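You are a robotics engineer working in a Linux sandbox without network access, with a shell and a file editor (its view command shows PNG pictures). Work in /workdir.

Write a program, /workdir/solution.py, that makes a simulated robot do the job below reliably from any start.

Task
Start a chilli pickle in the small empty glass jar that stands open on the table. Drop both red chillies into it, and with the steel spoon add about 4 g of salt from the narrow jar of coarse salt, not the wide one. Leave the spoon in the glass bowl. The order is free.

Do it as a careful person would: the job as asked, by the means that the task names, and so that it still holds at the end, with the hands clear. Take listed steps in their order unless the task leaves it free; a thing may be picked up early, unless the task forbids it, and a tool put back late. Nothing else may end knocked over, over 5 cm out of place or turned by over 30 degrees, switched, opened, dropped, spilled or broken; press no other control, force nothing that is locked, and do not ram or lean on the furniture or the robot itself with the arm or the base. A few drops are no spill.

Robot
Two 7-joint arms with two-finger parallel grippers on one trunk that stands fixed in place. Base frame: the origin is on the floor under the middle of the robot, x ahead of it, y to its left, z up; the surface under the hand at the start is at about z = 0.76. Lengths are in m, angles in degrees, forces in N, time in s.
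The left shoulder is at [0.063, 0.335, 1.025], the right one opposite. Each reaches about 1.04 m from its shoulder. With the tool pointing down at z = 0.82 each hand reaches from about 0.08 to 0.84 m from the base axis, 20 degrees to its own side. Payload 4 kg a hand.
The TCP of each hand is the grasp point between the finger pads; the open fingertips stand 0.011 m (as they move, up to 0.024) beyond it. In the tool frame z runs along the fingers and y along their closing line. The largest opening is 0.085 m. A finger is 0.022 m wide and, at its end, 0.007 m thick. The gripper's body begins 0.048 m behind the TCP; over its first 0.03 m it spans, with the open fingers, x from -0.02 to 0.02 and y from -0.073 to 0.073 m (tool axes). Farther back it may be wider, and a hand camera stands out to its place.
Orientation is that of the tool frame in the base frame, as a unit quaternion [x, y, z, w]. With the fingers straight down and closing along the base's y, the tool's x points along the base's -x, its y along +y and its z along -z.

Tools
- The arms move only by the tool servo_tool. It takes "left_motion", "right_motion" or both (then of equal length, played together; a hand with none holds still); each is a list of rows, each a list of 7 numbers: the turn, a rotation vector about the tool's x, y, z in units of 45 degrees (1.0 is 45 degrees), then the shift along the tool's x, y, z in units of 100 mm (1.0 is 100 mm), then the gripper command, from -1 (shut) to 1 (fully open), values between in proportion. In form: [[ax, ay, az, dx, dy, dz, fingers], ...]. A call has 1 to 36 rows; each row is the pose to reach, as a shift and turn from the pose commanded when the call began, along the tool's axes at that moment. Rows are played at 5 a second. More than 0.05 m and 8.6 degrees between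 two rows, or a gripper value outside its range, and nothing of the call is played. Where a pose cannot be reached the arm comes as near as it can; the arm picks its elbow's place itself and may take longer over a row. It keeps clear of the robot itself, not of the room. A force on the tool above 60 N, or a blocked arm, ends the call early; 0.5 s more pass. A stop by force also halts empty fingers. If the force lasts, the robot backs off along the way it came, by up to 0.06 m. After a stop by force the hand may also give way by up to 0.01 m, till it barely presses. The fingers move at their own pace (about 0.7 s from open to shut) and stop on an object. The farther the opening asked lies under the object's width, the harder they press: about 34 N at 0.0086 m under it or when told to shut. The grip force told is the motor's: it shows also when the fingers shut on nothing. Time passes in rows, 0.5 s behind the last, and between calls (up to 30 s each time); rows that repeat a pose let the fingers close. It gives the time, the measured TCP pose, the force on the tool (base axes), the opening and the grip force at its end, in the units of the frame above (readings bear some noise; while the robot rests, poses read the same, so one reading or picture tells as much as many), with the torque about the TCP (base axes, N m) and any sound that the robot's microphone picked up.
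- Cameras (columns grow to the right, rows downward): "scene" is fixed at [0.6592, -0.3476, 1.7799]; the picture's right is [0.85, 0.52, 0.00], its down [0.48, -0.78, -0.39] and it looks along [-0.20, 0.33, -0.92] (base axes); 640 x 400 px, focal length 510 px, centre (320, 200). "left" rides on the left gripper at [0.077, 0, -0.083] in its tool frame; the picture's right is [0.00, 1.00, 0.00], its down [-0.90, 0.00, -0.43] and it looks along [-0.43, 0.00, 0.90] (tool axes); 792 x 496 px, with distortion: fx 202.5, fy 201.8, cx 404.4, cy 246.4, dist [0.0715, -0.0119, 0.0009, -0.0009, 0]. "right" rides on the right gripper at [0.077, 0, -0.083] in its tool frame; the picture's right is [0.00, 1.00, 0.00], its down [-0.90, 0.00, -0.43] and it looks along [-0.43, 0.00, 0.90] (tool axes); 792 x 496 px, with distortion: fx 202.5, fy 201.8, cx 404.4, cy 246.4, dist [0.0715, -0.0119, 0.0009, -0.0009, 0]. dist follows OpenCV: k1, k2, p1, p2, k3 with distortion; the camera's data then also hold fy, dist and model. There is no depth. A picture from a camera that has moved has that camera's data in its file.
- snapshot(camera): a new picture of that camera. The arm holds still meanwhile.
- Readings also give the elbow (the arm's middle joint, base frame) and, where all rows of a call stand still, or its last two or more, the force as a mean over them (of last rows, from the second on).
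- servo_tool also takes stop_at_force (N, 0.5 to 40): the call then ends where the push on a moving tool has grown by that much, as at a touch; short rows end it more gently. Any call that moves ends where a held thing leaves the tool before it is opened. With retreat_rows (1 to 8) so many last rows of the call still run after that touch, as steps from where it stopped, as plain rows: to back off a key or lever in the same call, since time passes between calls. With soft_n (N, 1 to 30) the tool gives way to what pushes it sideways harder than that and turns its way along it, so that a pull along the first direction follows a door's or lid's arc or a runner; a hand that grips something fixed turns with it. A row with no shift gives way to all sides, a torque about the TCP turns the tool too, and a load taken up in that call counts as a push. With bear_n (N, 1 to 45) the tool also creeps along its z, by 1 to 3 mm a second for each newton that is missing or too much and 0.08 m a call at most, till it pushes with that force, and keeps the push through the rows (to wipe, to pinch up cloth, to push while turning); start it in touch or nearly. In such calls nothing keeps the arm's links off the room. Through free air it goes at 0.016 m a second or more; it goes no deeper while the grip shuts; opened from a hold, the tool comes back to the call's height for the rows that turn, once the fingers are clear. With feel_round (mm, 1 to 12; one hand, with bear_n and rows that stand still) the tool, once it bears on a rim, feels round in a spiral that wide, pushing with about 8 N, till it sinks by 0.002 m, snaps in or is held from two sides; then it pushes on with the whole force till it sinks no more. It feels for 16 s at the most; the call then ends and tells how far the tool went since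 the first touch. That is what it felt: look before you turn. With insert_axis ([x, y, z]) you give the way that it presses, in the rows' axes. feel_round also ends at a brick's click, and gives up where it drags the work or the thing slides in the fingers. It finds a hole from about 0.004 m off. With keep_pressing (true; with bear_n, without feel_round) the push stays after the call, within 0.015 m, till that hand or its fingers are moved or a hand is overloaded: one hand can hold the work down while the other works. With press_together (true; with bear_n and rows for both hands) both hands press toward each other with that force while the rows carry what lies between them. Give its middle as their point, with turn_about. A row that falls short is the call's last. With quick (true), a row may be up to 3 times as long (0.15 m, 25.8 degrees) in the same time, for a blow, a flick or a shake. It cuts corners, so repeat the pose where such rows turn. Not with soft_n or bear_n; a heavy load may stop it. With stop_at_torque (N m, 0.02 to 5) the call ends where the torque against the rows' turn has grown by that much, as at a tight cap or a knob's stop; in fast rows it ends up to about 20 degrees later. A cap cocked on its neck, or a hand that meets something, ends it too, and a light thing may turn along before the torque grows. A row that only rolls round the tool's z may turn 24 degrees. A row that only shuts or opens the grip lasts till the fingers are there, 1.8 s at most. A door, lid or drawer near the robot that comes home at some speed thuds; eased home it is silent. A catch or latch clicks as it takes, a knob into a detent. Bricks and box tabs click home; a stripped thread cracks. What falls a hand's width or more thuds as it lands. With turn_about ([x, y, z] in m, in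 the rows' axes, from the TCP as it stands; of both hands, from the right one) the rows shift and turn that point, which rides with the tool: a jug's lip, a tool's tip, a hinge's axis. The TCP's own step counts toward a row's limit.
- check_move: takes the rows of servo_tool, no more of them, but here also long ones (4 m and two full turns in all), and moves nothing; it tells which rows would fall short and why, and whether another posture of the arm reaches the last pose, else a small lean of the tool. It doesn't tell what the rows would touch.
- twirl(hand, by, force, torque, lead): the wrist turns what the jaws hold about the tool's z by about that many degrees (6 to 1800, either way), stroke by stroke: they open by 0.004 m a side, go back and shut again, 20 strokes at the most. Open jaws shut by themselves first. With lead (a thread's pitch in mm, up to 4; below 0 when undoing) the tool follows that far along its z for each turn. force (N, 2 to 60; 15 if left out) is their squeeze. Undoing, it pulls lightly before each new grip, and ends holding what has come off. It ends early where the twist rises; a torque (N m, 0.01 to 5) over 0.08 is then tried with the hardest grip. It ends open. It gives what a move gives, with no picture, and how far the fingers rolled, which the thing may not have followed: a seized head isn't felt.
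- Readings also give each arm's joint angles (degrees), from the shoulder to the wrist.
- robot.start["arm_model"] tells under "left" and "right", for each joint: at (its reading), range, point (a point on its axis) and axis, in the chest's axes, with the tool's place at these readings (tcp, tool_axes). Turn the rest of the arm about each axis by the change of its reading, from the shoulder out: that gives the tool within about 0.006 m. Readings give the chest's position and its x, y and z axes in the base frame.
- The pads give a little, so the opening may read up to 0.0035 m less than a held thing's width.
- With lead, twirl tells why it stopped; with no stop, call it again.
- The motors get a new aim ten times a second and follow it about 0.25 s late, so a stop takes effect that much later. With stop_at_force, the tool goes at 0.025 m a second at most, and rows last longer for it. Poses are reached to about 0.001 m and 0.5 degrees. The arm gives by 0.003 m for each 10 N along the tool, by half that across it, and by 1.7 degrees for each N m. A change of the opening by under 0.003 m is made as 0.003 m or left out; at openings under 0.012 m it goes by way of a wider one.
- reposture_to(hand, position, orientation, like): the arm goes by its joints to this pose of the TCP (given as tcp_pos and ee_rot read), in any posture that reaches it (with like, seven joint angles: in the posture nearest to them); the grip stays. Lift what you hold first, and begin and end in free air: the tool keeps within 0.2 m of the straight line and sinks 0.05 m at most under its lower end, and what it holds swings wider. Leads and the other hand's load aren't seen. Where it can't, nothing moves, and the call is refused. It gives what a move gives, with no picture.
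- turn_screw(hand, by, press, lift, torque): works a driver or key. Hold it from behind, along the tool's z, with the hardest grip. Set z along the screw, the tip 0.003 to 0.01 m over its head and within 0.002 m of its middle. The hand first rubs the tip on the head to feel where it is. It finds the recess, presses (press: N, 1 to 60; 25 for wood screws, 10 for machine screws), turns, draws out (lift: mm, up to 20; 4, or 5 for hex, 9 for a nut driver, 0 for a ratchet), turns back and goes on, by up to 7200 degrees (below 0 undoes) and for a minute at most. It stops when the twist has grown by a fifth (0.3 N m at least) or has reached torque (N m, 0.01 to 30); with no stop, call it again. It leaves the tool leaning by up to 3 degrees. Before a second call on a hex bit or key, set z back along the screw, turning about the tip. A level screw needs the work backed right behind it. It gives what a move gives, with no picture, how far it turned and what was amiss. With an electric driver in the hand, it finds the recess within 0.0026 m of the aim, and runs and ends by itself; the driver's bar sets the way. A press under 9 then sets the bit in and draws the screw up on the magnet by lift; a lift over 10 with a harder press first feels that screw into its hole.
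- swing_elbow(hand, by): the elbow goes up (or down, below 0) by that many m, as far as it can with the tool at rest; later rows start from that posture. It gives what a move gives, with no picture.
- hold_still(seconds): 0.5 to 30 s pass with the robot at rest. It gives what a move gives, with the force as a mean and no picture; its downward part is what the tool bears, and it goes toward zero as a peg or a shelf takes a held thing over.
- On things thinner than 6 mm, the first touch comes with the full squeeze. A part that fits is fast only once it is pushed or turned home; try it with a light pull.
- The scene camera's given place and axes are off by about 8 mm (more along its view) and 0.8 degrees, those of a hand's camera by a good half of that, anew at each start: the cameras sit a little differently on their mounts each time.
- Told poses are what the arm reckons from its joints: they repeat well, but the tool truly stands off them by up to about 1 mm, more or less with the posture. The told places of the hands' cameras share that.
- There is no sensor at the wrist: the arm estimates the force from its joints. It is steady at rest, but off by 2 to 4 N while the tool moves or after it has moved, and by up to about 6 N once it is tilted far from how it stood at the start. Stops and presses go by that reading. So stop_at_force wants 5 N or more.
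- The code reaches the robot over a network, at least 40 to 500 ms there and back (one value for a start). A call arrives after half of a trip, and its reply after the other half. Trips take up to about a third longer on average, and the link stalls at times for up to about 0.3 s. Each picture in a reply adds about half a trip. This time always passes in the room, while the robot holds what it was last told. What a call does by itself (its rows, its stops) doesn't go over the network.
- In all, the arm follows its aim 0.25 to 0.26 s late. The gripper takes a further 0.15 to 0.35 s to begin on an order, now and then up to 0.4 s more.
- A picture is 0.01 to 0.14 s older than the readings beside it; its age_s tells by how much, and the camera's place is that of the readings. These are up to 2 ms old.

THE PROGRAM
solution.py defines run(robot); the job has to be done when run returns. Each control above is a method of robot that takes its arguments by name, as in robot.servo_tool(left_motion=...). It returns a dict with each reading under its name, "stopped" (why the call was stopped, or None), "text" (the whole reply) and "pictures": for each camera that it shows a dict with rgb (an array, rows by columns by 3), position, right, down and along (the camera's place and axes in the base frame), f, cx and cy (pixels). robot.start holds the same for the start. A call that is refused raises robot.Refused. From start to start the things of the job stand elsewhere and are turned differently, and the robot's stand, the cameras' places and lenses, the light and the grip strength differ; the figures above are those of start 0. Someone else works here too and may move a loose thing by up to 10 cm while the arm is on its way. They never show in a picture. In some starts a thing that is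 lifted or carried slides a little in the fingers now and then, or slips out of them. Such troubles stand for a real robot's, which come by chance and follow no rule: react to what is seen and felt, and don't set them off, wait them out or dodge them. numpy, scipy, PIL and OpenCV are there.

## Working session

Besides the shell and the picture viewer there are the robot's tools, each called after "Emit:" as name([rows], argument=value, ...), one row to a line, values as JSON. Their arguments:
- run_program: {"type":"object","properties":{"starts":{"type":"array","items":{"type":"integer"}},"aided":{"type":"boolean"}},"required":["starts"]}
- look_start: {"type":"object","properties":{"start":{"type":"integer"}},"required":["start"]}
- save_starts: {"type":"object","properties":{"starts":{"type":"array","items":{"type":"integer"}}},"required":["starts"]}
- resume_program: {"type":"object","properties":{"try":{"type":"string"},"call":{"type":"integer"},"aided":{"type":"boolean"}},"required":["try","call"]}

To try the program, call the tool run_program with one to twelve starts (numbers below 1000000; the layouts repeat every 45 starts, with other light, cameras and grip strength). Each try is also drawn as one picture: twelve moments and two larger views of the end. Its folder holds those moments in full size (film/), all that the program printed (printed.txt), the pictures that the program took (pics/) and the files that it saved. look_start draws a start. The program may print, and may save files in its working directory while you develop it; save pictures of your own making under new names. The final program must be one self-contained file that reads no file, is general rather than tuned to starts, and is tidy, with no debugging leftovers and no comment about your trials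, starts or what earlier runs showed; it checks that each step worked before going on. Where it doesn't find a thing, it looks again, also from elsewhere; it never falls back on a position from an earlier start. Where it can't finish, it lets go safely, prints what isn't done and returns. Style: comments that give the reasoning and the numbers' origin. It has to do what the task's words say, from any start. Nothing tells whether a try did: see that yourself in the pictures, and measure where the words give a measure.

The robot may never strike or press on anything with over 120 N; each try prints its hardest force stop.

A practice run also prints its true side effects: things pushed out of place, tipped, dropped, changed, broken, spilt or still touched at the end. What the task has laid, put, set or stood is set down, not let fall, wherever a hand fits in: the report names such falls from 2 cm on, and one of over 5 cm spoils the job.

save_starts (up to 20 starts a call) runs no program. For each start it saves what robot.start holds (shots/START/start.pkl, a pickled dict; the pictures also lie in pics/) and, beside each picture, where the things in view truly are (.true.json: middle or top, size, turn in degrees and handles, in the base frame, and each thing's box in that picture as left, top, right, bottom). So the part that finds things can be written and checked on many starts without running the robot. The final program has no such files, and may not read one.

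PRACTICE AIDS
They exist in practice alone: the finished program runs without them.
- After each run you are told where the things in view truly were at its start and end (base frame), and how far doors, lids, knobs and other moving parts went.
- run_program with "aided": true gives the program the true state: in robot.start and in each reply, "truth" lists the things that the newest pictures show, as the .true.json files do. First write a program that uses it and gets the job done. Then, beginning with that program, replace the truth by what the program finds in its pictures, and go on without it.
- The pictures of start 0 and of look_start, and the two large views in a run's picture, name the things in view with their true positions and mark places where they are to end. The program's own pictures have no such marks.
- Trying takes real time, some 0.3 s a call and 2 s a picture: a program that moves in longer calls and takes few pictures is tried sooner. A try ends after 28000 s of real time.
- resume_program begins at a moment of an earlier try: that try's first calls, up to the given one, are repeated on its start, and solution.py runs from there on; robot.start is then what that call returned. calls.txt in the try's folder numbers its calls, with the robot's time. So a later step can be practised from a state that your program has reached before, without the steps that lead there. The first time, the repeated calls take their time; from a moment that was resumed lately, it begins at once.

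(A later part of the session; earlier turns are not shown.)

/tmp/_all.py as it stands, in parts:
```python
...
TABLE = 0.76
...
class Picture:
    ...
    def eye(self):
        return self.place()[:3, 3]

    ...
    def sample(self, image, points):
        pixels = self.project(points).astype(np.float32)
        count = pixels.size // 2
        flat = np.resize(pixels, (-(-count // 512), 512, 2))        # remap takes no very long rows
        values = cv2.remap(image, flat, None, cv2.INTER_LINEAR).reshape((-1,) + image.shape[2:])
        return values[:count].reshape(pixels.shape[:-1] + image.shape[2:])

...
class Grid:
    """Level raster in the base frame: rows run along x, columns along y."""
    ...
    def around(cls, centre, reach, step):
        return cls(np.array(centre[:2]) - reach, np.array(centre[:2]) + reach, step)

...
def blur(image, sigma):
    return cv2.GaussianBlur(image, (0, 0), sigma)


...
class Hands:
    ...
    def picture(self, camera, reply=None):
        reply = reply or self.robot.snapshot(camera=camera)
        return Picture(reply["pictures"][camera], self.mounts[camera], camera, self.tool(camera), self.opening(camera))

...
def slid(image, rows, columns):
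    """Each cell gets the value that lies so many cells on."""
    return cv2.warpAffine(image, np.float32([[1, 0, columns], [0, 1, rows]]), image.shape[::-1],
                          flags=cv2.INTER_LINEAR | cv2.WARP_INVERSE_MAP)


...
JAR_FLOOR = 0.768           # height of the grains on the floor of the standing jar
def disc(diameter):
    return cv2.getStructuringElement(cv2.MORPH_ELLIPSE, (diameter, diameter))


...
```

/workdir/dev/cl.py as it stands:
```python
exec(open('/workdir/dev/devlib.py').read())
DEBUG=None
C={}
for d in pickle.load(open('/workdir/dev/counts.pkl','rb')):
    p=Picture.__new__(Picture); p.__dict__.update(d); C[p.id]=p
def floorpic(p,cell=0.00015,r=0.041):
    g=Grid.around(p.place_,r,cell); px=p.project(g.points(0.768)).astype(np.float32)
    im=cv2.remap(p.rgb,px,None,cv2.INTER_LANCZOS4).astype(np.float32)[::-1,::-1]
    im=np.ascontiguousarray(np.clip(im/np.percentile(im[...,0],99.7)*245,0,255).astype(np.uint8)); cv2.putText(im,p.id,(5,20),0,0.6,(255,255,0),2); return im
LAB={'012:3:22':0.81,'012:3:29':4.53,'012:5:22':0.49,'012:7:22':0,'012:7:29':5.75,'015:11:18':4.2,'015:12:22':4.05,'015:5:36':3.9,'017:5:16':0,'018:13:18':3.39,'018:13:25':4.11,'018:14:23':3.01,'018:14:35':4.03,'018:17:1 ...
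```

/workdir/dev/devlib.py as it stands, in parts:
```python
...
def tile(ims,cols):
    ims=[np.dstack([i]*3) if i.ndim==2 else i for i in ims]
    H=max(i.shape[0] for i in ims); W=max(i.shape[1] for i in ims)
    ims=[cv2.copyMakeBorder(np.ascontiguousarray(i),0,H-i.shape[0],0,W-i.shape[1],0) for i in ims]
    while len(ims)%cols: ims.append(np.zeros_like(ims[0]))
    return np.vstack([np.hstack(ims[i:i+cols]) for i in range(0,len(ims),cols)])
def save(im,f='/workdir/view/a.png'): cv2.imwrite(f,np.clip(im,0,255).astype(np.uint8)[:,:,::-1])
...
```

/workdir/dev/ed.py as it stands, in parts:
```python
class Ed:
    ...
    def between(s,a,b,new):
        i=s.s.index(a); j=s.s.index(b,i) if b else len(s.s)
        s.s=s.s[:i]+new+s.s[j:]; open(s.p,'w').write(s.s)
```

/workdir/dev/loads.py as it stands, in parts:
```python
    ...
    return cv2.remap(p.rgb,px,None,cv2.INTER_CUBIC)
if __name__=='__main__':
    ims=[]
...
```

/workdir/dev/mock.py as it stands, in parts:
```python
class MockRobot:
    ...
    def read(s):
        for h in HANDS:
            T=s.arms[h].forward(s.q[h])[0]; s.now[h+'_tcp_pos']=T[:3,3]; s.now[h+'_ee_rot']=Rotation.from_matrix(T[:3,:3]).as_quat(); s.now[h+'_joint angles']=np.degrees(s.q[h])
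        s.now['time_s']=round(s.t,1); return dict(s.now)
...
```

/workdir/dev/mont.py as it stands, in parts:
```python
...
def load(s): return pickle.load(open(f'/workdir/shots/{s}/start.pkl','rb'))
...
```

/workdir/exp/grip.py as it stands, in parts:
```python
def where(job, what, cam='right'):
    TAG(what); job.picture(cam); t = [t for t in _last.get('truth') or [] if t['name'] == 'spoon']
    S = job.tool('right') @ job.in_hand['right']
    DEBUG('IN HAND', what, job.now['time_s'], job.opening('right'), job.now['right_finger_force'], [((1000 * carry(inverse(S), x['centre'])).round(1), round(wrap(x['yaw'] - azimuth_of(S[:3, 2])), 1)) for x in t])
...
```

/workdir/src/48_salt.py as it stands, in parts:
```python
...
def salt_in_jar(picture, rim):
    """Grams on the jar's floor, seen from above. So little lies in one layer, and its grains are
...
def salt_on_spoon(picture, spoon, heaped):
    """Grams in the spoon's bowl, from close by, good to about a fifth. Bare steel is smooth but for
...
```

```bash
cd /workdir && grep -n "salt_jar" runs/019_start12/moves.txt | cut -c1-330; grep -n "LATE\|MISHAP\|set down" runs/019_start12/log.txt | head -40; cat runs/019_start12/printed.txt
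```

```text
27:82.5 servo_tool ['come_to', 'take_salt_jar', 'add_salt'] ('left', 4, [0.9539, 0.2822, 0.8557], [2, 68, 12, 66, 40, -34, -39], 0.0849, [-0.3, 0.0, 3.9]) None ["left joints allow a turn about the tool's z of: [330.0, -360.0]"]
28:85.3 servo_tool ['take_salt_jar', 'add_salt', 'insist'] ('left', 6, [1.0044, 0.2658, 0.8122], [2, 79, 9, 48, 46, -26, -46], 0.0849, [2.1, -0.9, 3.3]) None ["left joints allow a turn about the tool's z of: [330.0, -360.0]"]
29:87.1 servo_tool ['fingers', 'grasp', 'take_salt_jar'] ('left', 1, [1.0039, 0.2658, 0.812], [2, 79, 9, 48, 46, -26, -46], 0.0747, [1.3, -2.3, 2.5]) None ["left joints allow a turn about the tool's z of: [330.0, -360.0]"]
30:89.6 servo_tool ['take_salt_jar', 'add_salt', 'insist'] ('left', 8, [0.9866, 0.2671, 0.8344], [0, 73, 4, 51, 71, -19, -67], 0.0747, [-0.2, -1.5, 2.5]) stopped in row 8 (left hand): the arm was blocked; the commanded pose is now the measured one ["left joints allow a turn about the tool's z of: [330.0, -360.0]", 'stops so far:
31:91.3 hold_still ['feel', 'take_salt_jar', 'add_salt'] ('left', 0, [0.9854, 0.2677, 0.8244], [0, 73, 4, 51, 69, -19, -65], 0.0747, [0.6, -0.3, 0.2]) ('right', 0, [0.5699, -0.2796, 1.0496], [-33, 32, -4, 112, -82, 75, 53], 0.0016, [-3.1, -0.3, 0.1]) None ['stops so far: 1']
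51:157.9 servo_tool ['rise', 'rest', 'return_salt_jar'] ('right', 2, [0.6415, 0.0729, 0.9594], [36, 36, 9, 104, -135, 22, 80], 0.0016, [-1.6, 0.6, -1.2]) None ["right joints allow a turn about the tool's z of: [300.0, -210.0]", 'stops so far: 1']
53:164.8 servo_tool ['move_jar', 'put_salt_jar_back', 'return_salt_jar'] ('left', 15, [0.6982, 0.2912, 0.9983], [32, 32, 36, 123, 10, -39, -24], 0.0743, [-0.4, -1.7, 0.3]) None ["left joints allow a turn about the tool's z of: [350.0, -350.0]", 'stops so far: 1']
54:167.8 servo_tool ['reach', 'go_best', 'put_salt_jar_back'] ('left', 9, [1.0027, 0.2683, 0.9436], [-2, 66, -3, 48, 93, -15, -84], 0.0743, [0.8, -0.9, -1.2]) None ["left joints allow a turn about the tool's z of: [310.0, -90.0]", 'stops so far: 1']
55:169.0 hold_still ['reach', 'go_best', 'put_salt_jar_back'] ('left', 0, [1.0037, 0.269, 0.964], [-2, 64, -2, 48, 94, -15, -85], 0.0743, [-0.3, -0.3, -0.7]) ('right', 0, [0.5694, -0.2795, 1.0492], [-24, 32, 8, 113, -84, 81, 54], 0.0016, [-3.1, -0.3, 0.6]) None ['stops so far: 1']
56:170.1 hold_still ['reach', 'go_best', 'put_salt_jar_back'] ('left', 0, [1.0036, 0.2685, 0.9611], [-2, 65, -2, 48, 94, -15, -84], 0.0743, [0.2, -0.7, -0.4]) ('right', 0, [0.5694, -0.2795, 1.0492], [-24, 32, 8, 113, -84, 81, 54], 0.0016, [-2.9, -0.3, 0.6]) None ['stops so far: 1']
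57:172.3 servo_tool ['put_salt_jar_back', 'return_salt_jar', 'insist'] ('left', 3, [1.001, 0.2686, 0.8916], [-4, 70, -8, 49, 81, -13, -67], 0.0743, [0.3, -2.2, -0.9]) None ["left joints allow a turn about the tool's z of: [330.0, -110.0]", 'stops so far: 1']
58:173.4 hold_still ['put_salt_jar_back', 'return_salt_jar', 'insist'] ('left', 0, [1.0019, 0.2687, 0.9004], [-4, 70, -8, 49, 82, -13, -67], 0.0743, [-0.6, -0.9, -0.9]) ('right', 0, [0.5694, -0.2795, 1.0492], [-24, 32, 8, 113, -84, 81, 54], 0.0016, [-3.0, -0.2, 0.6]) None ['stops so far: 1']
59:174.9 servo_tool ['put_salt_jar_back', 'return_salt_jar', 'insist'] ('left', 3, [0.9979, 0.2688, 0.8156], [-4, 77, -7, 48, 65, -15, -50], 0.0741, [1.5, -0.3, -1.2]) None ["left joints allow a turn about the tool's z of: [330.0, -360.0]", 'stops so far: 1']
60:176.0 hold_still ['put_salt_jar_back', 'return_salt_jar', 'insist'] ('left', 0, [0.9976, 0.269, 0.8159], [-4, 77, -7, 48, 65, -15, -51], 0.0741, [1.3, -0.4, -0.4]) ('right', 0, [0.5694, -0.2795, 1.0492], [-24, 32, 8, 113, -84, 81, 54], 0.0016, [-3.0, -0.2, 0.6]) None ['stops so far: 1']
61:177.7 hold_still ['feel', 'put_salt_jar_back', 'return_salt_jar'] ('left', 0, [0.9979, 0.2688, 0.817], [-4, 77, -7, 48, 65, -15, -51], 0.0741, [1.3, -0.4, -0.4]) ('right', 0, [0.5694, -0.2795, 1.0492], [-24, 32, 8, 113, -84, 81, 54], 0.0016, [-2.9, -0.2, 0.6]) None ['stops so far: 1']
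63:181.8 servo_tool ['put_salt_jar_back', 'return_salt_jar', 'insist'] ('left', 4, [0.989, 0.2647, 0.8268], [-2, 74, -3, 48, 93, -14, -83], 0.0741, [0.2, 0.8, 0.6]) stopped in row 4 (left hand): the arm was blocked; the commanded pose is now the measured one ["left joints allow a turn about the tool's z of: [310.0, -90.0]", 'sto
64:183.4 hold_still ['feel', 'put_salt_jar_back', 'return_salt_jar'] ('left', 0, [0.9882, 0.2645, 0.8195], [-2, 74, -4, 47, 93, -14, -82], 0.0741, [0.9, -0.3, -1.3]) ('right', 0, [0.5694, -0.2795, 1.0492], [-24, 32, 8, 113, -84, 81, 54], 0.0016, [-2.4, -0.1, 1.0]) None ['stops so far: 2']
66:187.3 servo_tool ['put_salt_jar_back', 'return_salt_jar', 'insist'] ('left', 4, [0.9954, 0.2663, 0.8617], [-6, 72, -12, 50, 72, -12, -54], 0.0741, [0.1, -0.5, -1.0]) stopped in row 4 (left hand): the arm was blocked; the commanded pose is now the measured one ["left joints allow a turn about the tool's z of: [330.0, -360.0]",
67:188.9 hold_still ['feel', 'put_salt_jar_back', 'return_salt_jar'] ('left', 0, [0.9967, 0.266, 0.8732], [-6, 72, -12, 50, 71, -12, -54], 0.0741, [-0.9, -1.0, -0.7]) ('right', 0, [0.5694, -0.2795, 1.0492], [-24, 32, 8, 113, -84, 81, 54], 0.0016, [-1.8, -0.5, 0.5]) None ['stops so far: 3']
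32:MISHAP the left hand was stopped (stopped in row 8 (left hand): the arm was blocked; the commanded pose is now the measured one) 91.3 stopped in row 8 (left hand): the arm was blocked; the commanded pose is now the measured one [array([0.985, 0.268, 0.824]), array([ 0.57, -0.28,  1.05])]
37:   LATE left 0.0093 0.6 97.8
38:   LATE left 0.0083 0.5 99.0
39:MISHAP the left hand was stopped (None) 101.7 None [array([0.698, 0.302, 1.001]), array([ 0.57, -0.28,  1.05])]
77:   LATE left 0.0172 1.0 167.8
78:   LATE left 0.0044 0.4 169.0
81:   LATE left 0.0095 0.4 172.3
82:   LATE left 0.0208 1.1 174.9
83:MISHAP the left hand was stopped (None) 177.7 None [array([0.998, 0.269, 0.817]), array([ 0.569, -0.28 ,  1.049])]
86:MISHAP the left hand was stopped (stopped in row 4 (left hand): the arm was blocked; the commanded pose is now the measured one) 183.4 stopped in row 4 (left hand): the arm was blocked; the commanded pose is now the measured one [array([0.988, 0.264, 0.82 ]), array([ 0.569, -0.28 ,  1.049])]
89:MISHAP the left hand was stopped (stopped in row 4 (left hand): the arm was blocked; the commanded pose is now the measured one) 188.9 stopped in row 4 (left hand): the arm was blocked; the commanded pose is now the measured one [array([0.997, 0.266, 0.873]), array([ 0.569, -0.28 ,  1.049])]
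91:MISHAP the left hand was stopped (stopped in row 4 (left hand): the arm was blocked; the commanded pose is now the measured one) 194.2 stopped in row 4 (left hand): the arm was blocked; the commanded pose is now the measured one [array([0.992, 0.265, 0.919]), array([ 0.596, -0.129,  1.018])]
92:   LATE left 0.0071 0.4 196.3
93:MISHAP the left hand was stopped (None) 199.2 None [array([0.99 , 0.266, 0.982]), array([ 0.596, -0.129,  1.018])]
Trying again: the left hand was stopped (stopped in row 8 (left hand): the arm was blocked; the commanded pose is now the measured one).
Trying again: the left hand was stopped (None).
Trying again: the left hand was stopped (None).
Trying again: the left hand was stopped (stopped in row 4 (left hand): the arm was blocked; the commanded pose is now the measured one).
Not done: put the salt jar back (the left hand was stopped (stopped in row 4 (left hand): the arm was blocked; the commanded pose is now the measured one)).
Trying again: the left hand was stopped (stopped in row 4 (left hand): the arm was blocked; the commanded pose is now the measured one).
Trying again: the left hand was stopped (None).
In the jar: about 3.9 g of salt and 2 red chillies.
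```

```bash
cd /workdir && cat > dev/sub.py <<'EOF'
exec(open('/workdir/dev/cl.py').read())
def salt_sub(picture, bare, rim, share=0.4, least=0.1):
    grid = Grid.around(rim, 0.05, 0.00025)
    points = grid.points(TABLE)
    scale = (picture.eye[2] - JAR_FLOOR) / (picture.eye[2] - TABLE)
    floor = np.linalg.norm((picture.eye + scale * (points - picture.eye) - rim)[..., :2], axis=-1) < 0.0368
    now, then = (blur(p.sample(np.float32(p.rgb[..., 1:].mean(2)), points), 0.8) + 8 for p in (picture, bare))
    ratio = np.log(now / then)
    plain = floor
    for _ in range(3):
        weight = np.float32(plain)
        light = blur(ratio * weight, 24) / (blur(weight, 24) + 1e-9) if _ else np.median(ratio[floor])
        plain = floor & (cv2.dilate(np.uint8(np.abs(ratio - light) > least), disc(5)) == 0)
    then = then * np.exp(light)
    top = cv2.dilate(np.where(ratio-light>least,now,0).astype(np.float32), disc(13))
    salt = (ratio - light > least) & (now - then > share * (top - then)) & floor
    salt = cv2.morphologyEx(cv2.morphologyEx(np.uint8(salt), cv2.MORPH_CLOSE, disc(3)), cv2.MORPH_OPEN, disc(5))
    picture.mask, picture.points = salt, points
    return 0.008 * salt.sum() * (1000 * grid.step * scale) ** 2
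def showmask(p,text=''):
    im=p.sample(p.rgb.astype(np.float32),p.points); im=np.clip(im/np.percentile(im[...,0],99.7)*245,0,255).astype(np.uint8)
    im=cv2.resize(im[30:-30,30:-30],None,fx=2,fy=2,interpolation=cv2.INTER_CUBIC); m=cv2.resize(p.mask[30:-30,30:-30],None,fx=2,fy=2,interpolation=cv2.INTER_NEAREST)
    cv2.drawContours(im,cv2.findContours(m,cv2.RETR_LIST,cv2.CHAIN_APPROX_NONE)[0],-1,(0,255,0),1); cv2.putText(im,text,(5,20),0,0.6,(255,255,0),2); return im
if __name__=='__main__':
    ims=[]
    for a,b in (('012:7:29','012:7:22'),('012:5:22','017:5:16'),('017:5:30','017:5:16'),('012:3:29','012:3:22'),('015:5:36','017:5:16'),('012:5:29','017:5:16')):
        g=[round(salt_sub(C[a],C[b],C[a].place_,s),2) for s in (0.25,0.3,0.5,0.4)]
        print(a,g,LAB.get(a),LAB.get(b))
        ims.append(showmask(C[a],'%s %.2f'%(a,g[-1])))
    save(tile(ims,3))
EOF
python3 dev/sub.py
```

```text
012:7:29 [np.float64(7.37), np.float64(6.79), np.float64(4.66), np.float64(5.72)] 5.75 0
012:5:22 [np.float64(2.98), np.float64(2.81), np.float64(1.57), np.float64(2.32)] 0.49 0
017:5:30 [np.float64(0.0), np.float64(0.0), np.float64(0.0), np.float64(0.0)] None 0
012:3:29 [np.float64(5.33), np.float64(4.93), np.float64(3.33), np.float64(4.16)] 4.53 0.81
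015:5:36 [np.float64(7.57), np.float64(7.22), np.float64(5.63), np.float64(6.5)] 3.9 0
012:5:29 [np.float64(9.06), np.float64(8.43), np.float64(5.48), np.float64(6.99)] None 0
```

View /workdir/view/a.png

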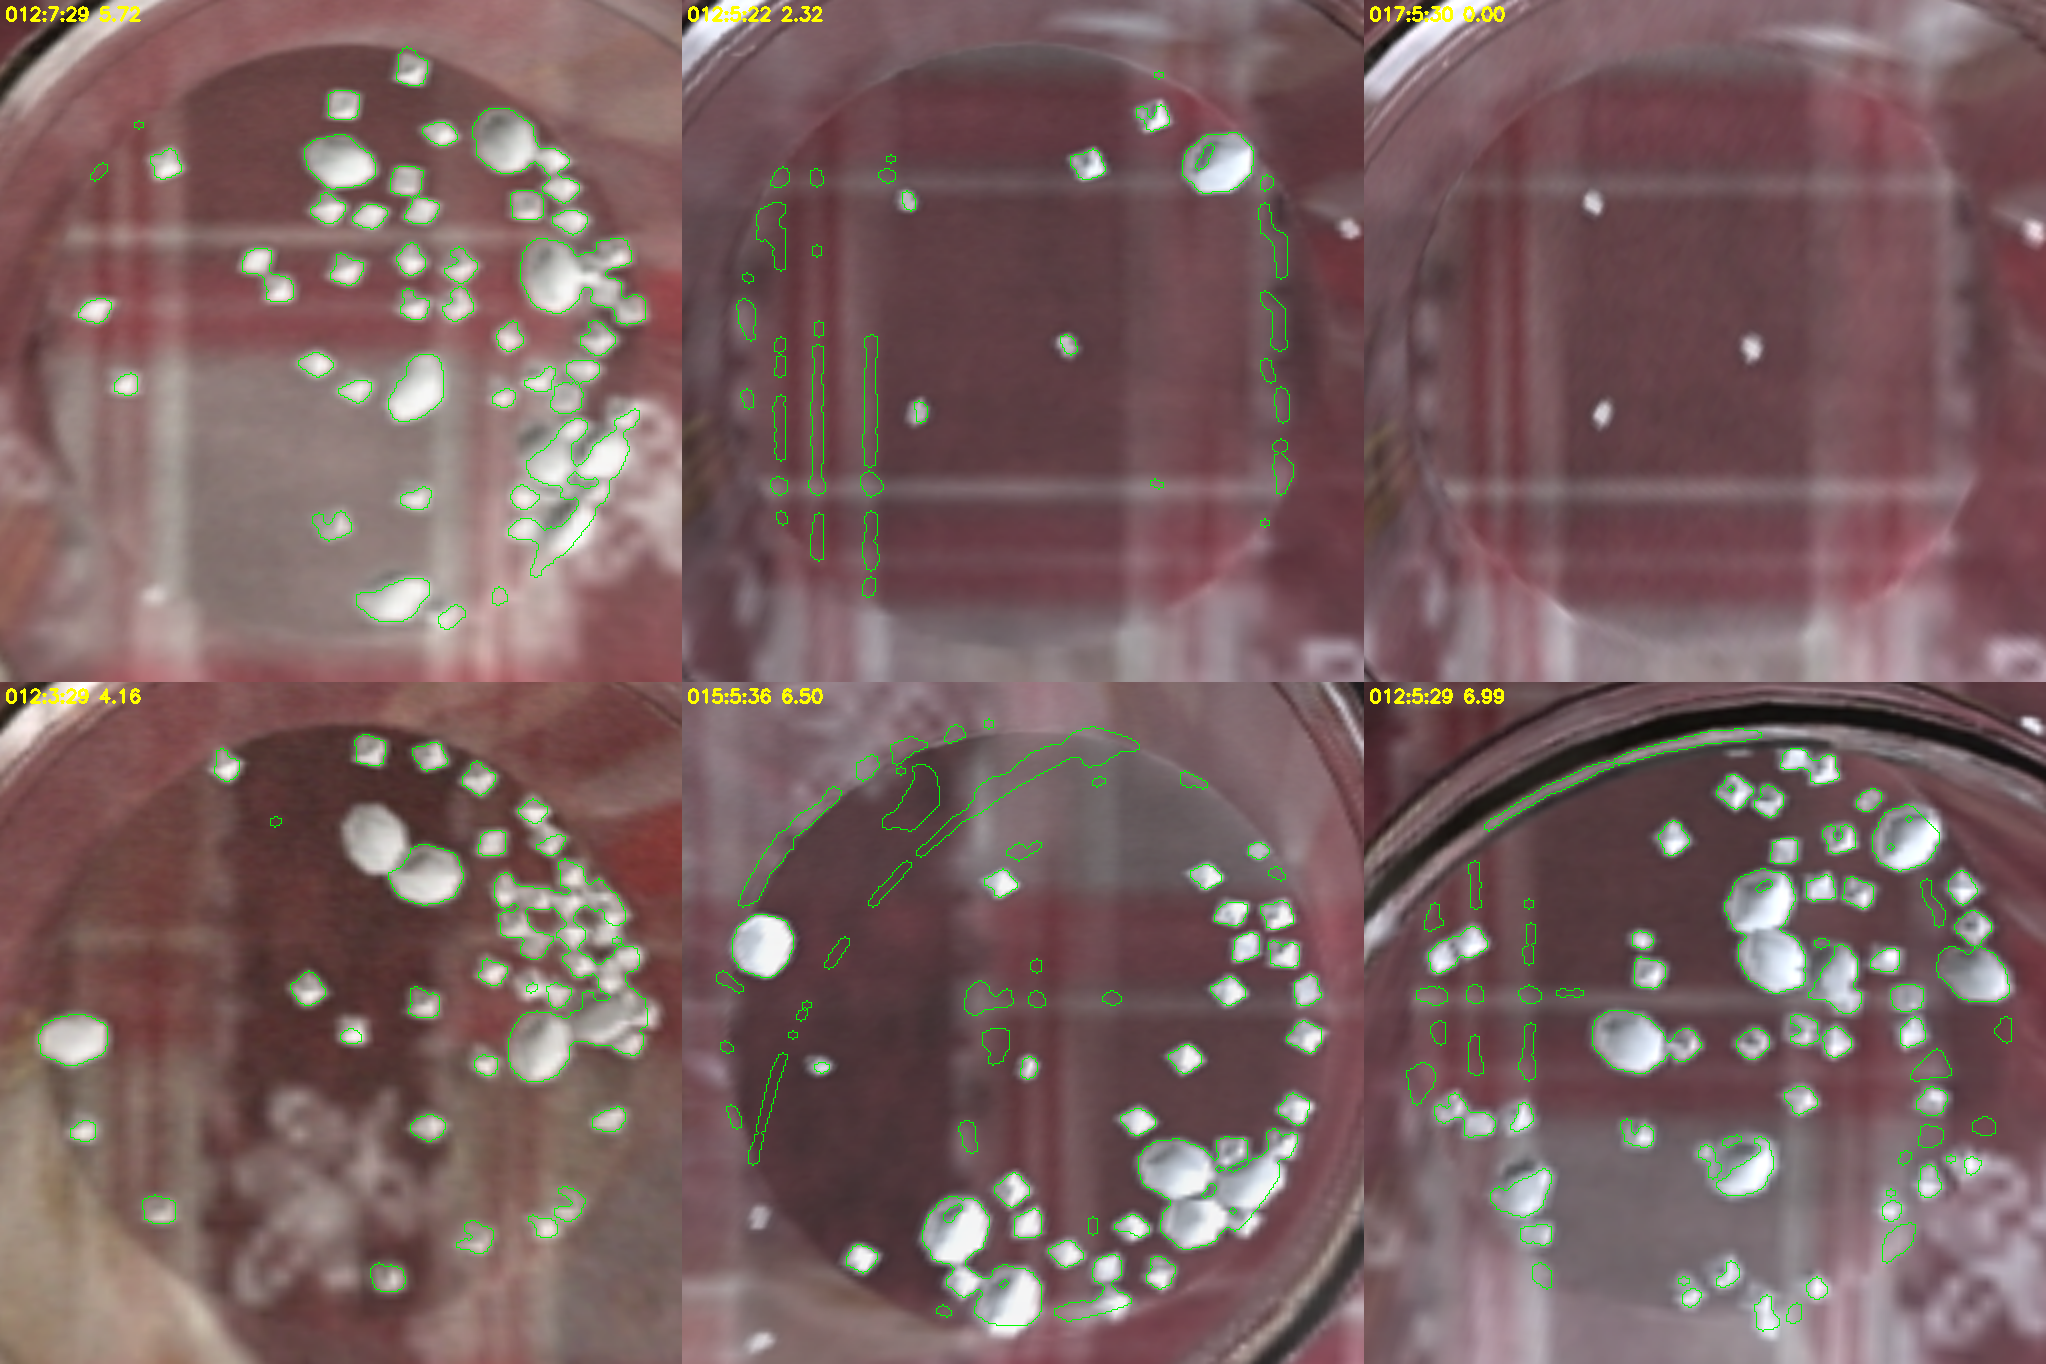

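```bash
cd /workdir && python3 - <<'EOF'
exec(open('/workdir/dev/ed.py').read())
e=Ed('src/48_salt.py')
e.between('def salt_in_jar(picture, rim):','def salt_on_spoon(','''def salt_in_jar(picture, bare, rim):
    """Grams on the jar's floor, from two pictures from above, one of them taken while it was bare. So
    little salt lies in one layer, and is what has grown brighter in green and blue, where the cloth is dark."""
    grid = Grid.around(rim, 0.05, 0.00025)
    points = grid.points(TABLE)
    scale = (picture.eye[2] - JAR_FLOOR) / (picture.eye[2] - TABLE)
    floor = np.linalg.norm((picture.eye + scale * (points - picture.eye) - rim)[..., :2], axis=-1) < 0.0368
    now, then = (blur(p.sample(np.float32(p.rgb[..., 1:].mean(2)), points), 0.8) + 8 for p in (picture, bare))

    def misfit(shift):
        change = np.log(now / slid(then, *shift).clip(1))[floor]
        return np.mean(np.minimum(np.abs(change - np.median(change)), 0.1))

    then = slid(then, *min(itertools.product(range(-5, 6), repeat=2), key=misfit)).clip(1)
    # The cloth between the grains tells how the light has changed.
    change = np.log(now / then)
    light = np.median(change[floor])
    for _ in range(2):
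        cloth = np.float32(floor & (cv2.dilate(np.uint8(np.abs(change - light) > 0.1), disc(5)) == 0))
        light = blur(change * cloth, 24) / (blur(cloth, 24) + 1e-9)
    then, brighter = then * np.exp(light), floor & (change - light > 0.1)
    # However blurred, a grain ends about halfway between its own white and the cloth; a bit further
    # out, for its shaded facets.
    white = cv2.dilate(now * brighter, disc(13))
    salt = cv2.morphologyEx(np.uint8(brighter & (now - then > 0.4 * (white - then))), cv2.MORPH_CLOSE, disc(3))
    parts, count = ndimage.label(cv2.morphologyEx(salt, cv2.MORPH_OPEN, disc(5)))
    if not count:
        return 0.0
    peaks = ndimage.maximum(now, parts, np.arange(1, count + 1))
    grains = np.isin(parts, 1 + np.flatnonzero(peaks > 0.75 * np.percentile(now[parts > 0], 95)))
    if DEBUG: picture.mask, picture.points = np.uint8(grains), points
    # A small grain of 0.08 g covers 10 square mm, a big one of 0.33 g 43.
    return float(0.008 * grains.sum() * (1000 * grid.step * scale) ** 2)


''')
EOF
cat dev/ed.py; cat > dev/sub.py <<'EOF'
exec(open('/workdir/dev/cl.py').read())
DEBUG=lambda *a:None
def showmask(p,text='',z=2):
    im=p.sample(p.rgb.astype(np.float32),p.points); im=np.clip(im/np.percentile(im[...,0],99.7)*245,0,255).astype(np.uint8)
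    im=cv2.resize(im[30:-30,30:-30],None,fx=z,fy=z,interpolation=cv2.INTER_CUBIC); m=cv2.resize(p.mask[30:-30,30:-30],None,fx=z,fy=z,interpolation=cv2.INTER_NEAREST)
    cv2.drawContours(im,cv2.findContours(m,cv2.RETR_LIST,cv2.CHAIN_APPROX_NONE)[0],-1,(0,255,0),1); cv2.putText(im,text,(5,20),0,0.6,(255,255,0),2); return im
if __name__=='__main__':
    ims=[]
    for a,b in (('012:7:29','012:7:22'),('012:5:22','017:5:16'),('019:21:28','019:21:18'),('012:3:29','012:3:22'),('015:5:36','017:5:16'),('012:5:29','017:5:16')):
        t=time.time(); g=salt_in_jar(C[a],C[b],C[a].place_)
        print(a,round(g,2),LAB.get(a),LAB.get(b),round(time.time()-t,2))
        ims.append(showmask(C[a],'%s %.2f'%(a,g)))
    save(tile(ims,3))
EOF
python3 dev/sub.py
```

```text
class Ed:
    def __init__(s,p): s.p='/workdir/'+p; s.s=open(s.p).read()
    def rep(s,a,b):
        assert s.s.count(a)==1,(s.s.count(a),a)
        s.s=s.s.replace(a,b); open(s.p,'w').write(s.s)
    def between(s,a,b,new):
        i=s.s.index(a); j=s.s.index(b,i) if b else len(s.s)
        s.s=s.s[:i]+new+s.s[j:]; open(s.p,'w').write(s.s)
012:7:29 5.65 5.75 0 0.22
012:5:22 0.54 0.49 0 0.2
019:21:28 2.17 5.5 2.98 0.24
012:3:29 4.13 4.53 0.81 0.22
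015:5:36 4.31 3.9 0 0.22
012:5:29 5.49 None 0 0.22
```

```bash
cd /workdir && cat > /tmp/w2.py <<'EOF'
import pickle,glob,numpy as np,os
for d in sorted(glob.glob('/workdir/runs/01[25789]_start*')):
    if not os.path.exists(d+'/metas.pkl'): continue
    M=pickle.load(open(d+'/metas.pkl','rb'))
    tr=[(m['time'],np.array(t['centre'])) for m in M for t in m['truth'] or [] if t['name']=='salt jar']
    if not tr: continue
    c0=tr[0][1]; out=[];last=None
    for t,c in tr:
        if abs(c[2]-c0[2])<0.003:
            dd=np.linalg.norm((c-c0)[:2])*1000
            if last is None or abs(dd-last)>0.8: out.append('%d:%.0f'%(t,dd)); last=dd
    print(os.path.basename(d),' '.join(out),'| last',tr[-1][0])
EOF
python3 /tmp/w2.py
```

```text
012_start3 0:0 | last 188.4
012_start5 0:0 | last 205.6
012_start7 0:0 | last 202.1
012_start8 0:0 | last 57.7
015_start11 0:0 | last 120.4
015_start12 0:0 173:82 | last 223.8
015_start5 0:0 155:2 177:1 253:2 | last 326.4
015_start8 0:0 156:8 156:10 160:17 170:23 176:28 188:32 189:35 192:36 194:34 203:33 204:35 206:39 208:40 214:44 216:48 218:50 221:56 | last 221.0
017_start11 0:0 | last 110.3
017_start12 0:0 | last 127.1
017_start5 0:0 | last 275.1
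017_start8 0:0 | last 96.3
018_start13 0:0 | last 271.6
018_start14 0:0 195:2 | last 300.7
018_start17 0:0 | last 261.1
018_start19 0:0 185:1 | last 257.6
019_start12 0:0 | last 263.9
019_start20 0:0 145:1 | last 227.3
019_start21 0:0 674:1 | last 757.0
019_start22 0:0 | last 255.2
```

```bash
cd /workdir && grep -v "pic " runs/015_start8/log.txt | cut -c1-220 | sed -n 1,80p; grep -n "salt_jar" runs/015_start8/moves.txt | cut -c1-260
```

```text
salt jar [0.7955 0.0473 0.8835] 0.61
glass bowl [0.6381 0.2079 0.8114] 0.54
empty jar [ 0.635  -0.0038  0.878 ] 0.55
   cand [ 0.408 -0.288  0.766] len 0.061 w 0.0124 str 2.44
   cand [0.41  0.043 0.766] len 0.067 w 0.0099 str 2.26
   cand [0.747 0.545 0.766] len 0.041 w 0.0135 str 1.64
   spoon [ 6.5384  6.8014  0.0553 24.4892  0.0006] 0.42
STEP look over the table 15.8
   check glass bowl [0.6381 0.2081 0.8114] [-0.      0.0002  0.    ] 0.68 [[0.638, 0.208, 0.787]]
   spoon [ 6.8727  8.2536  0.0666 24.4459 -0.0007] 0.33
   grasp left spoon 0.0132 41.5 [1.0, -0.2, 1.8] 34.4
SLIP the spoon slipped out of the left hand 39.8 None [array([0.692, 0.132, 0.856]), array([ 0.68 , -0.169,  1.02 ])]
   check glass bowl [0.6379 0.2075 0.8114] [-0.0002 -0.0006  0.    ] 0.68 [[0.638, 0.208, 0.787]]
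   spoon [318.0322   2.3125   0.0568  22.6965  -0.0006] 0.47
   check glass bowl [0.6378 0.208  0.8114] [-0.      0.0005  0.    ] 0.65 [[0.638, 0.208, 0.787]]
   spoon [317.9972   4.051    0.0649  24.736   -0.0006] 0.38
   grasp left spoon 0.0132 41.4 [0.4, 1.6, -0.4] 52.1
   elbow right [-0.058  0.065  0.021] [ 33.  45. -11. 128.   2. -57.   8.] (np.float64(0.000749173859175192), np.float64(0.36029701050196694)) 70.2
   check glass bowl [0.6375 0.2084 0.8114] [-0.0004  0.0005  0.    ] 0.57 [[0.638, 0.208, 0.787]]
   spoon [221.0118   3.4333   0.054   21.8021   0.0004] 0.32
   grasp right spoon 0.0132 41.4 [-1.6, -2.5, 1.7] 75.2
   held spoon False [-0.0001  0.0001 -0.0187 -1.5719 -0.1917] 0.27 [-0.0087  0.0006  0.1491]
   check salt jar [0.7947 0.0473 0.8835] [-0.0008 -0.0001  0.    ] 0.74 [[0.796, 0.047, 0.821]]
   check salt jar [0.7954 0.0477 0.8835] [0.0006 0.0004 0.    ] 0.71 [[0.796, 0.047, 0.821]]
   grasp left salt jar 0.0739 41.7 [-0.3, 1.2, 0.9] 94.2
   held jar [ 0.0678 -0.0002 -0.0241 21.0744] 0.64 [0.64, 0.61, 0.64, 0.31, 0.61, 0.35, 0.64]
   camera in jar frame [-0.0517 -0.0002  0.0298]
   stations [0.2 0.7 1.4 1.4 1.5 1.5] [0.7  0.1  1.03] 0
   held jar [ 0.0637 -0.0001 -0.0247 23.3692] 0.68 [0.56, 0.68, 0.68, 0.58, 0.45, 0.56, 0.22]
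   camera in jar frame [-0.0482 -0.0001  0.0354]
   held spoon False [ 0.0022 -0.     -0.0194 -1.5626  0.473 ] 0.39 [-0.0064 -0.0014  0.1484]
   held spoon True [ 0.0026  0.0001 -0.0208 -2.7031 -0.1649] 0.38 [-0.0093  0.0006  0.1468]
   LOAD False 0.0 109.3
   held spoon True [ 0.0029 -0.     -0.02   -3.1621 -0.0787] 0.4 [-0.0104  0.0002  0.1475]
   LOAD True 1.35 114.7
   scooped 0.0721 heap 0.0694
   held spoon True [ 0.0033 -0.0001 -0.0207 -3.0339 -0.4215] 0.39 [-0.0095  0.0012  0.1468]
   LOAD True 2.58 120.2
   scooped 0.0746 heap 0.0708
   check empty jar [ 0.6355 -0.0029  0.878 ] [0.0005 0.0009 0.    ] 0.21 [[0.635, -0.004, 0.819]]
   again empty jar [ 0.5313 -0.0487  0.878 ] 0.32 [[0.635, -0.004, 0.819]]
   again empty jar [ 0.5148 -0.1284  0.878 ] 0.2 [[0.635, -0.004, 0.819]]
   again empty jar [ 0.5463 -0.1709  0.878 ] 0.3 [[0.635, -0.004, 0.819]]
STEP add the salt 135.8
   held jar [ 0.0611 -0.0003 -0.0267 27.1085] 0.63 [0.63, 0.63, 0.55, 0.63, 0.63, 0.37, 0.55]
   held jar [ 0.0619 -0.0002 -0.0263 26.8943] 0.74 [0.74, 0.74, 0.65, 0.74, 0.45, 0.74, 0.47]
   set down True None [ 0.00094505 -0.00052044  0.00212236] [2.2, 1.4, 2.6]
   check salt jar [0.7875 0.0523 0.8835] [-0.0079  0.0047  0.001 ] 0.72 [[0.79, 0.053, 0.822]]
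   check salt jar [0.7879 0.0532 0.8835] [0.0004 0.0008 0.    ] 0.71 [[0.789, 0.054, 0.822]]
STEP put the salt jar back 160.8
   held spoon False [ 0.0039 -0.0003 -0.0213 -2.6711 -0.0738] 0.29 [-0.0079 -0.0001  0.1463]
   check glass bowl [0.6379 0.2084 0.8114] [ 0.0004 -0.0001  0.    ] 0.57 [[0.638, 0.208, 0.787]]
   held spoon False [ 0.0039 -0.0002 -0.0224  3.7122 -0.6072] 0.04 [0.0108 0.0016 0.1455]
   check glass bowl [0.6382 0.2086 0.8114] [0.0003 0.0002 0.    ] 0.57 [[0.638, 0.208, 0.787]]
   spoon [221.9872   2.6752   0.0632  26.0304   0.0004] 0.29
STEP leave the spoon in the glass bowl 172.1
   pinch plans [(np.float64(23.7), 'left'), (np.float64(10.2), 'right')]
   cand [ 0.409 -0.286  0.766] len 0.062 w 0.0086 str 2.14
   pod [ 0.4076 -0.2876  0.7645] [array([ 0.4082, -0.2862,  0.7645])] (0.0, (-1, 0, 0)) [[0.41, 0.039, 0.763], [0.411, -0.291, 0.764], [0.508, -0.285, 0.763], [0.509, -0.223, 0.763], [0.509, -0.153, 0.764]]
   grasp right chilli 0.0099 41.6 [-0.6, -0.8, 1.0] 181.4
   check empty jar [ 0.5388 -0.1597  0.878 ] [-0.0075  0.0111  0.    ] 0.09 [[0.635, -0.004, 0.819]]
   again empty jar [ 0.5349 -0.1588  0.878 ] 0.38 [[0.635, -0.004, 0.819]]
   again empty jar [ 0.5346 -0.1588  0.878 ] 0.25 [[0.635, -0.004, 0.819]]
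   again empty jar [ 0.5365 -0.3798  0.878 ] 0.29 [[0.635, -0.004, 0.819]]
   check empty jar [ 0.5252 -0.3841  0.878 ] [-0.0114 -0.0042  0.    ] 0.06 [[0.635, -0.004, 0.819]]
   again empty jar [ 0.4481 -0.4623  0.878 ] 0.32 [[0.635, -0.004, 0.819]]
   again empty jar [ 0.6004 -0.3386  0.878 ] 0.14 [[0.635, -0.004, 0.819]]
   again empty jar [ 0.4389 -0.1306  0.878 ] 0.32 [[0.635, -0.004, 0.819]]
   check empty jar [ 0.4276 -0.1386  0.878 ] [-0.0113 -0.008   0.    ] 0.07 [[0.635, -0.004, 0.819]]
   again empty jar [ 0.5108 -0.1431  0.878 ] 0.44 [[0.635, -0.004, 0.819]]
   again empty jar [ 0.3687 -0.2588  0.878 ] 0.17 [[0.635, -0.004, 0.819]]
   again empty jar [ 0.243  -0.3646  0.878 ] 0.28 [[0.635, -0.004, 0.819]]
STEP drop both red chillies in 223.1
STEP clear the hands 242.4grep: runs/015_start8/moves.txt: No such file or directory
```

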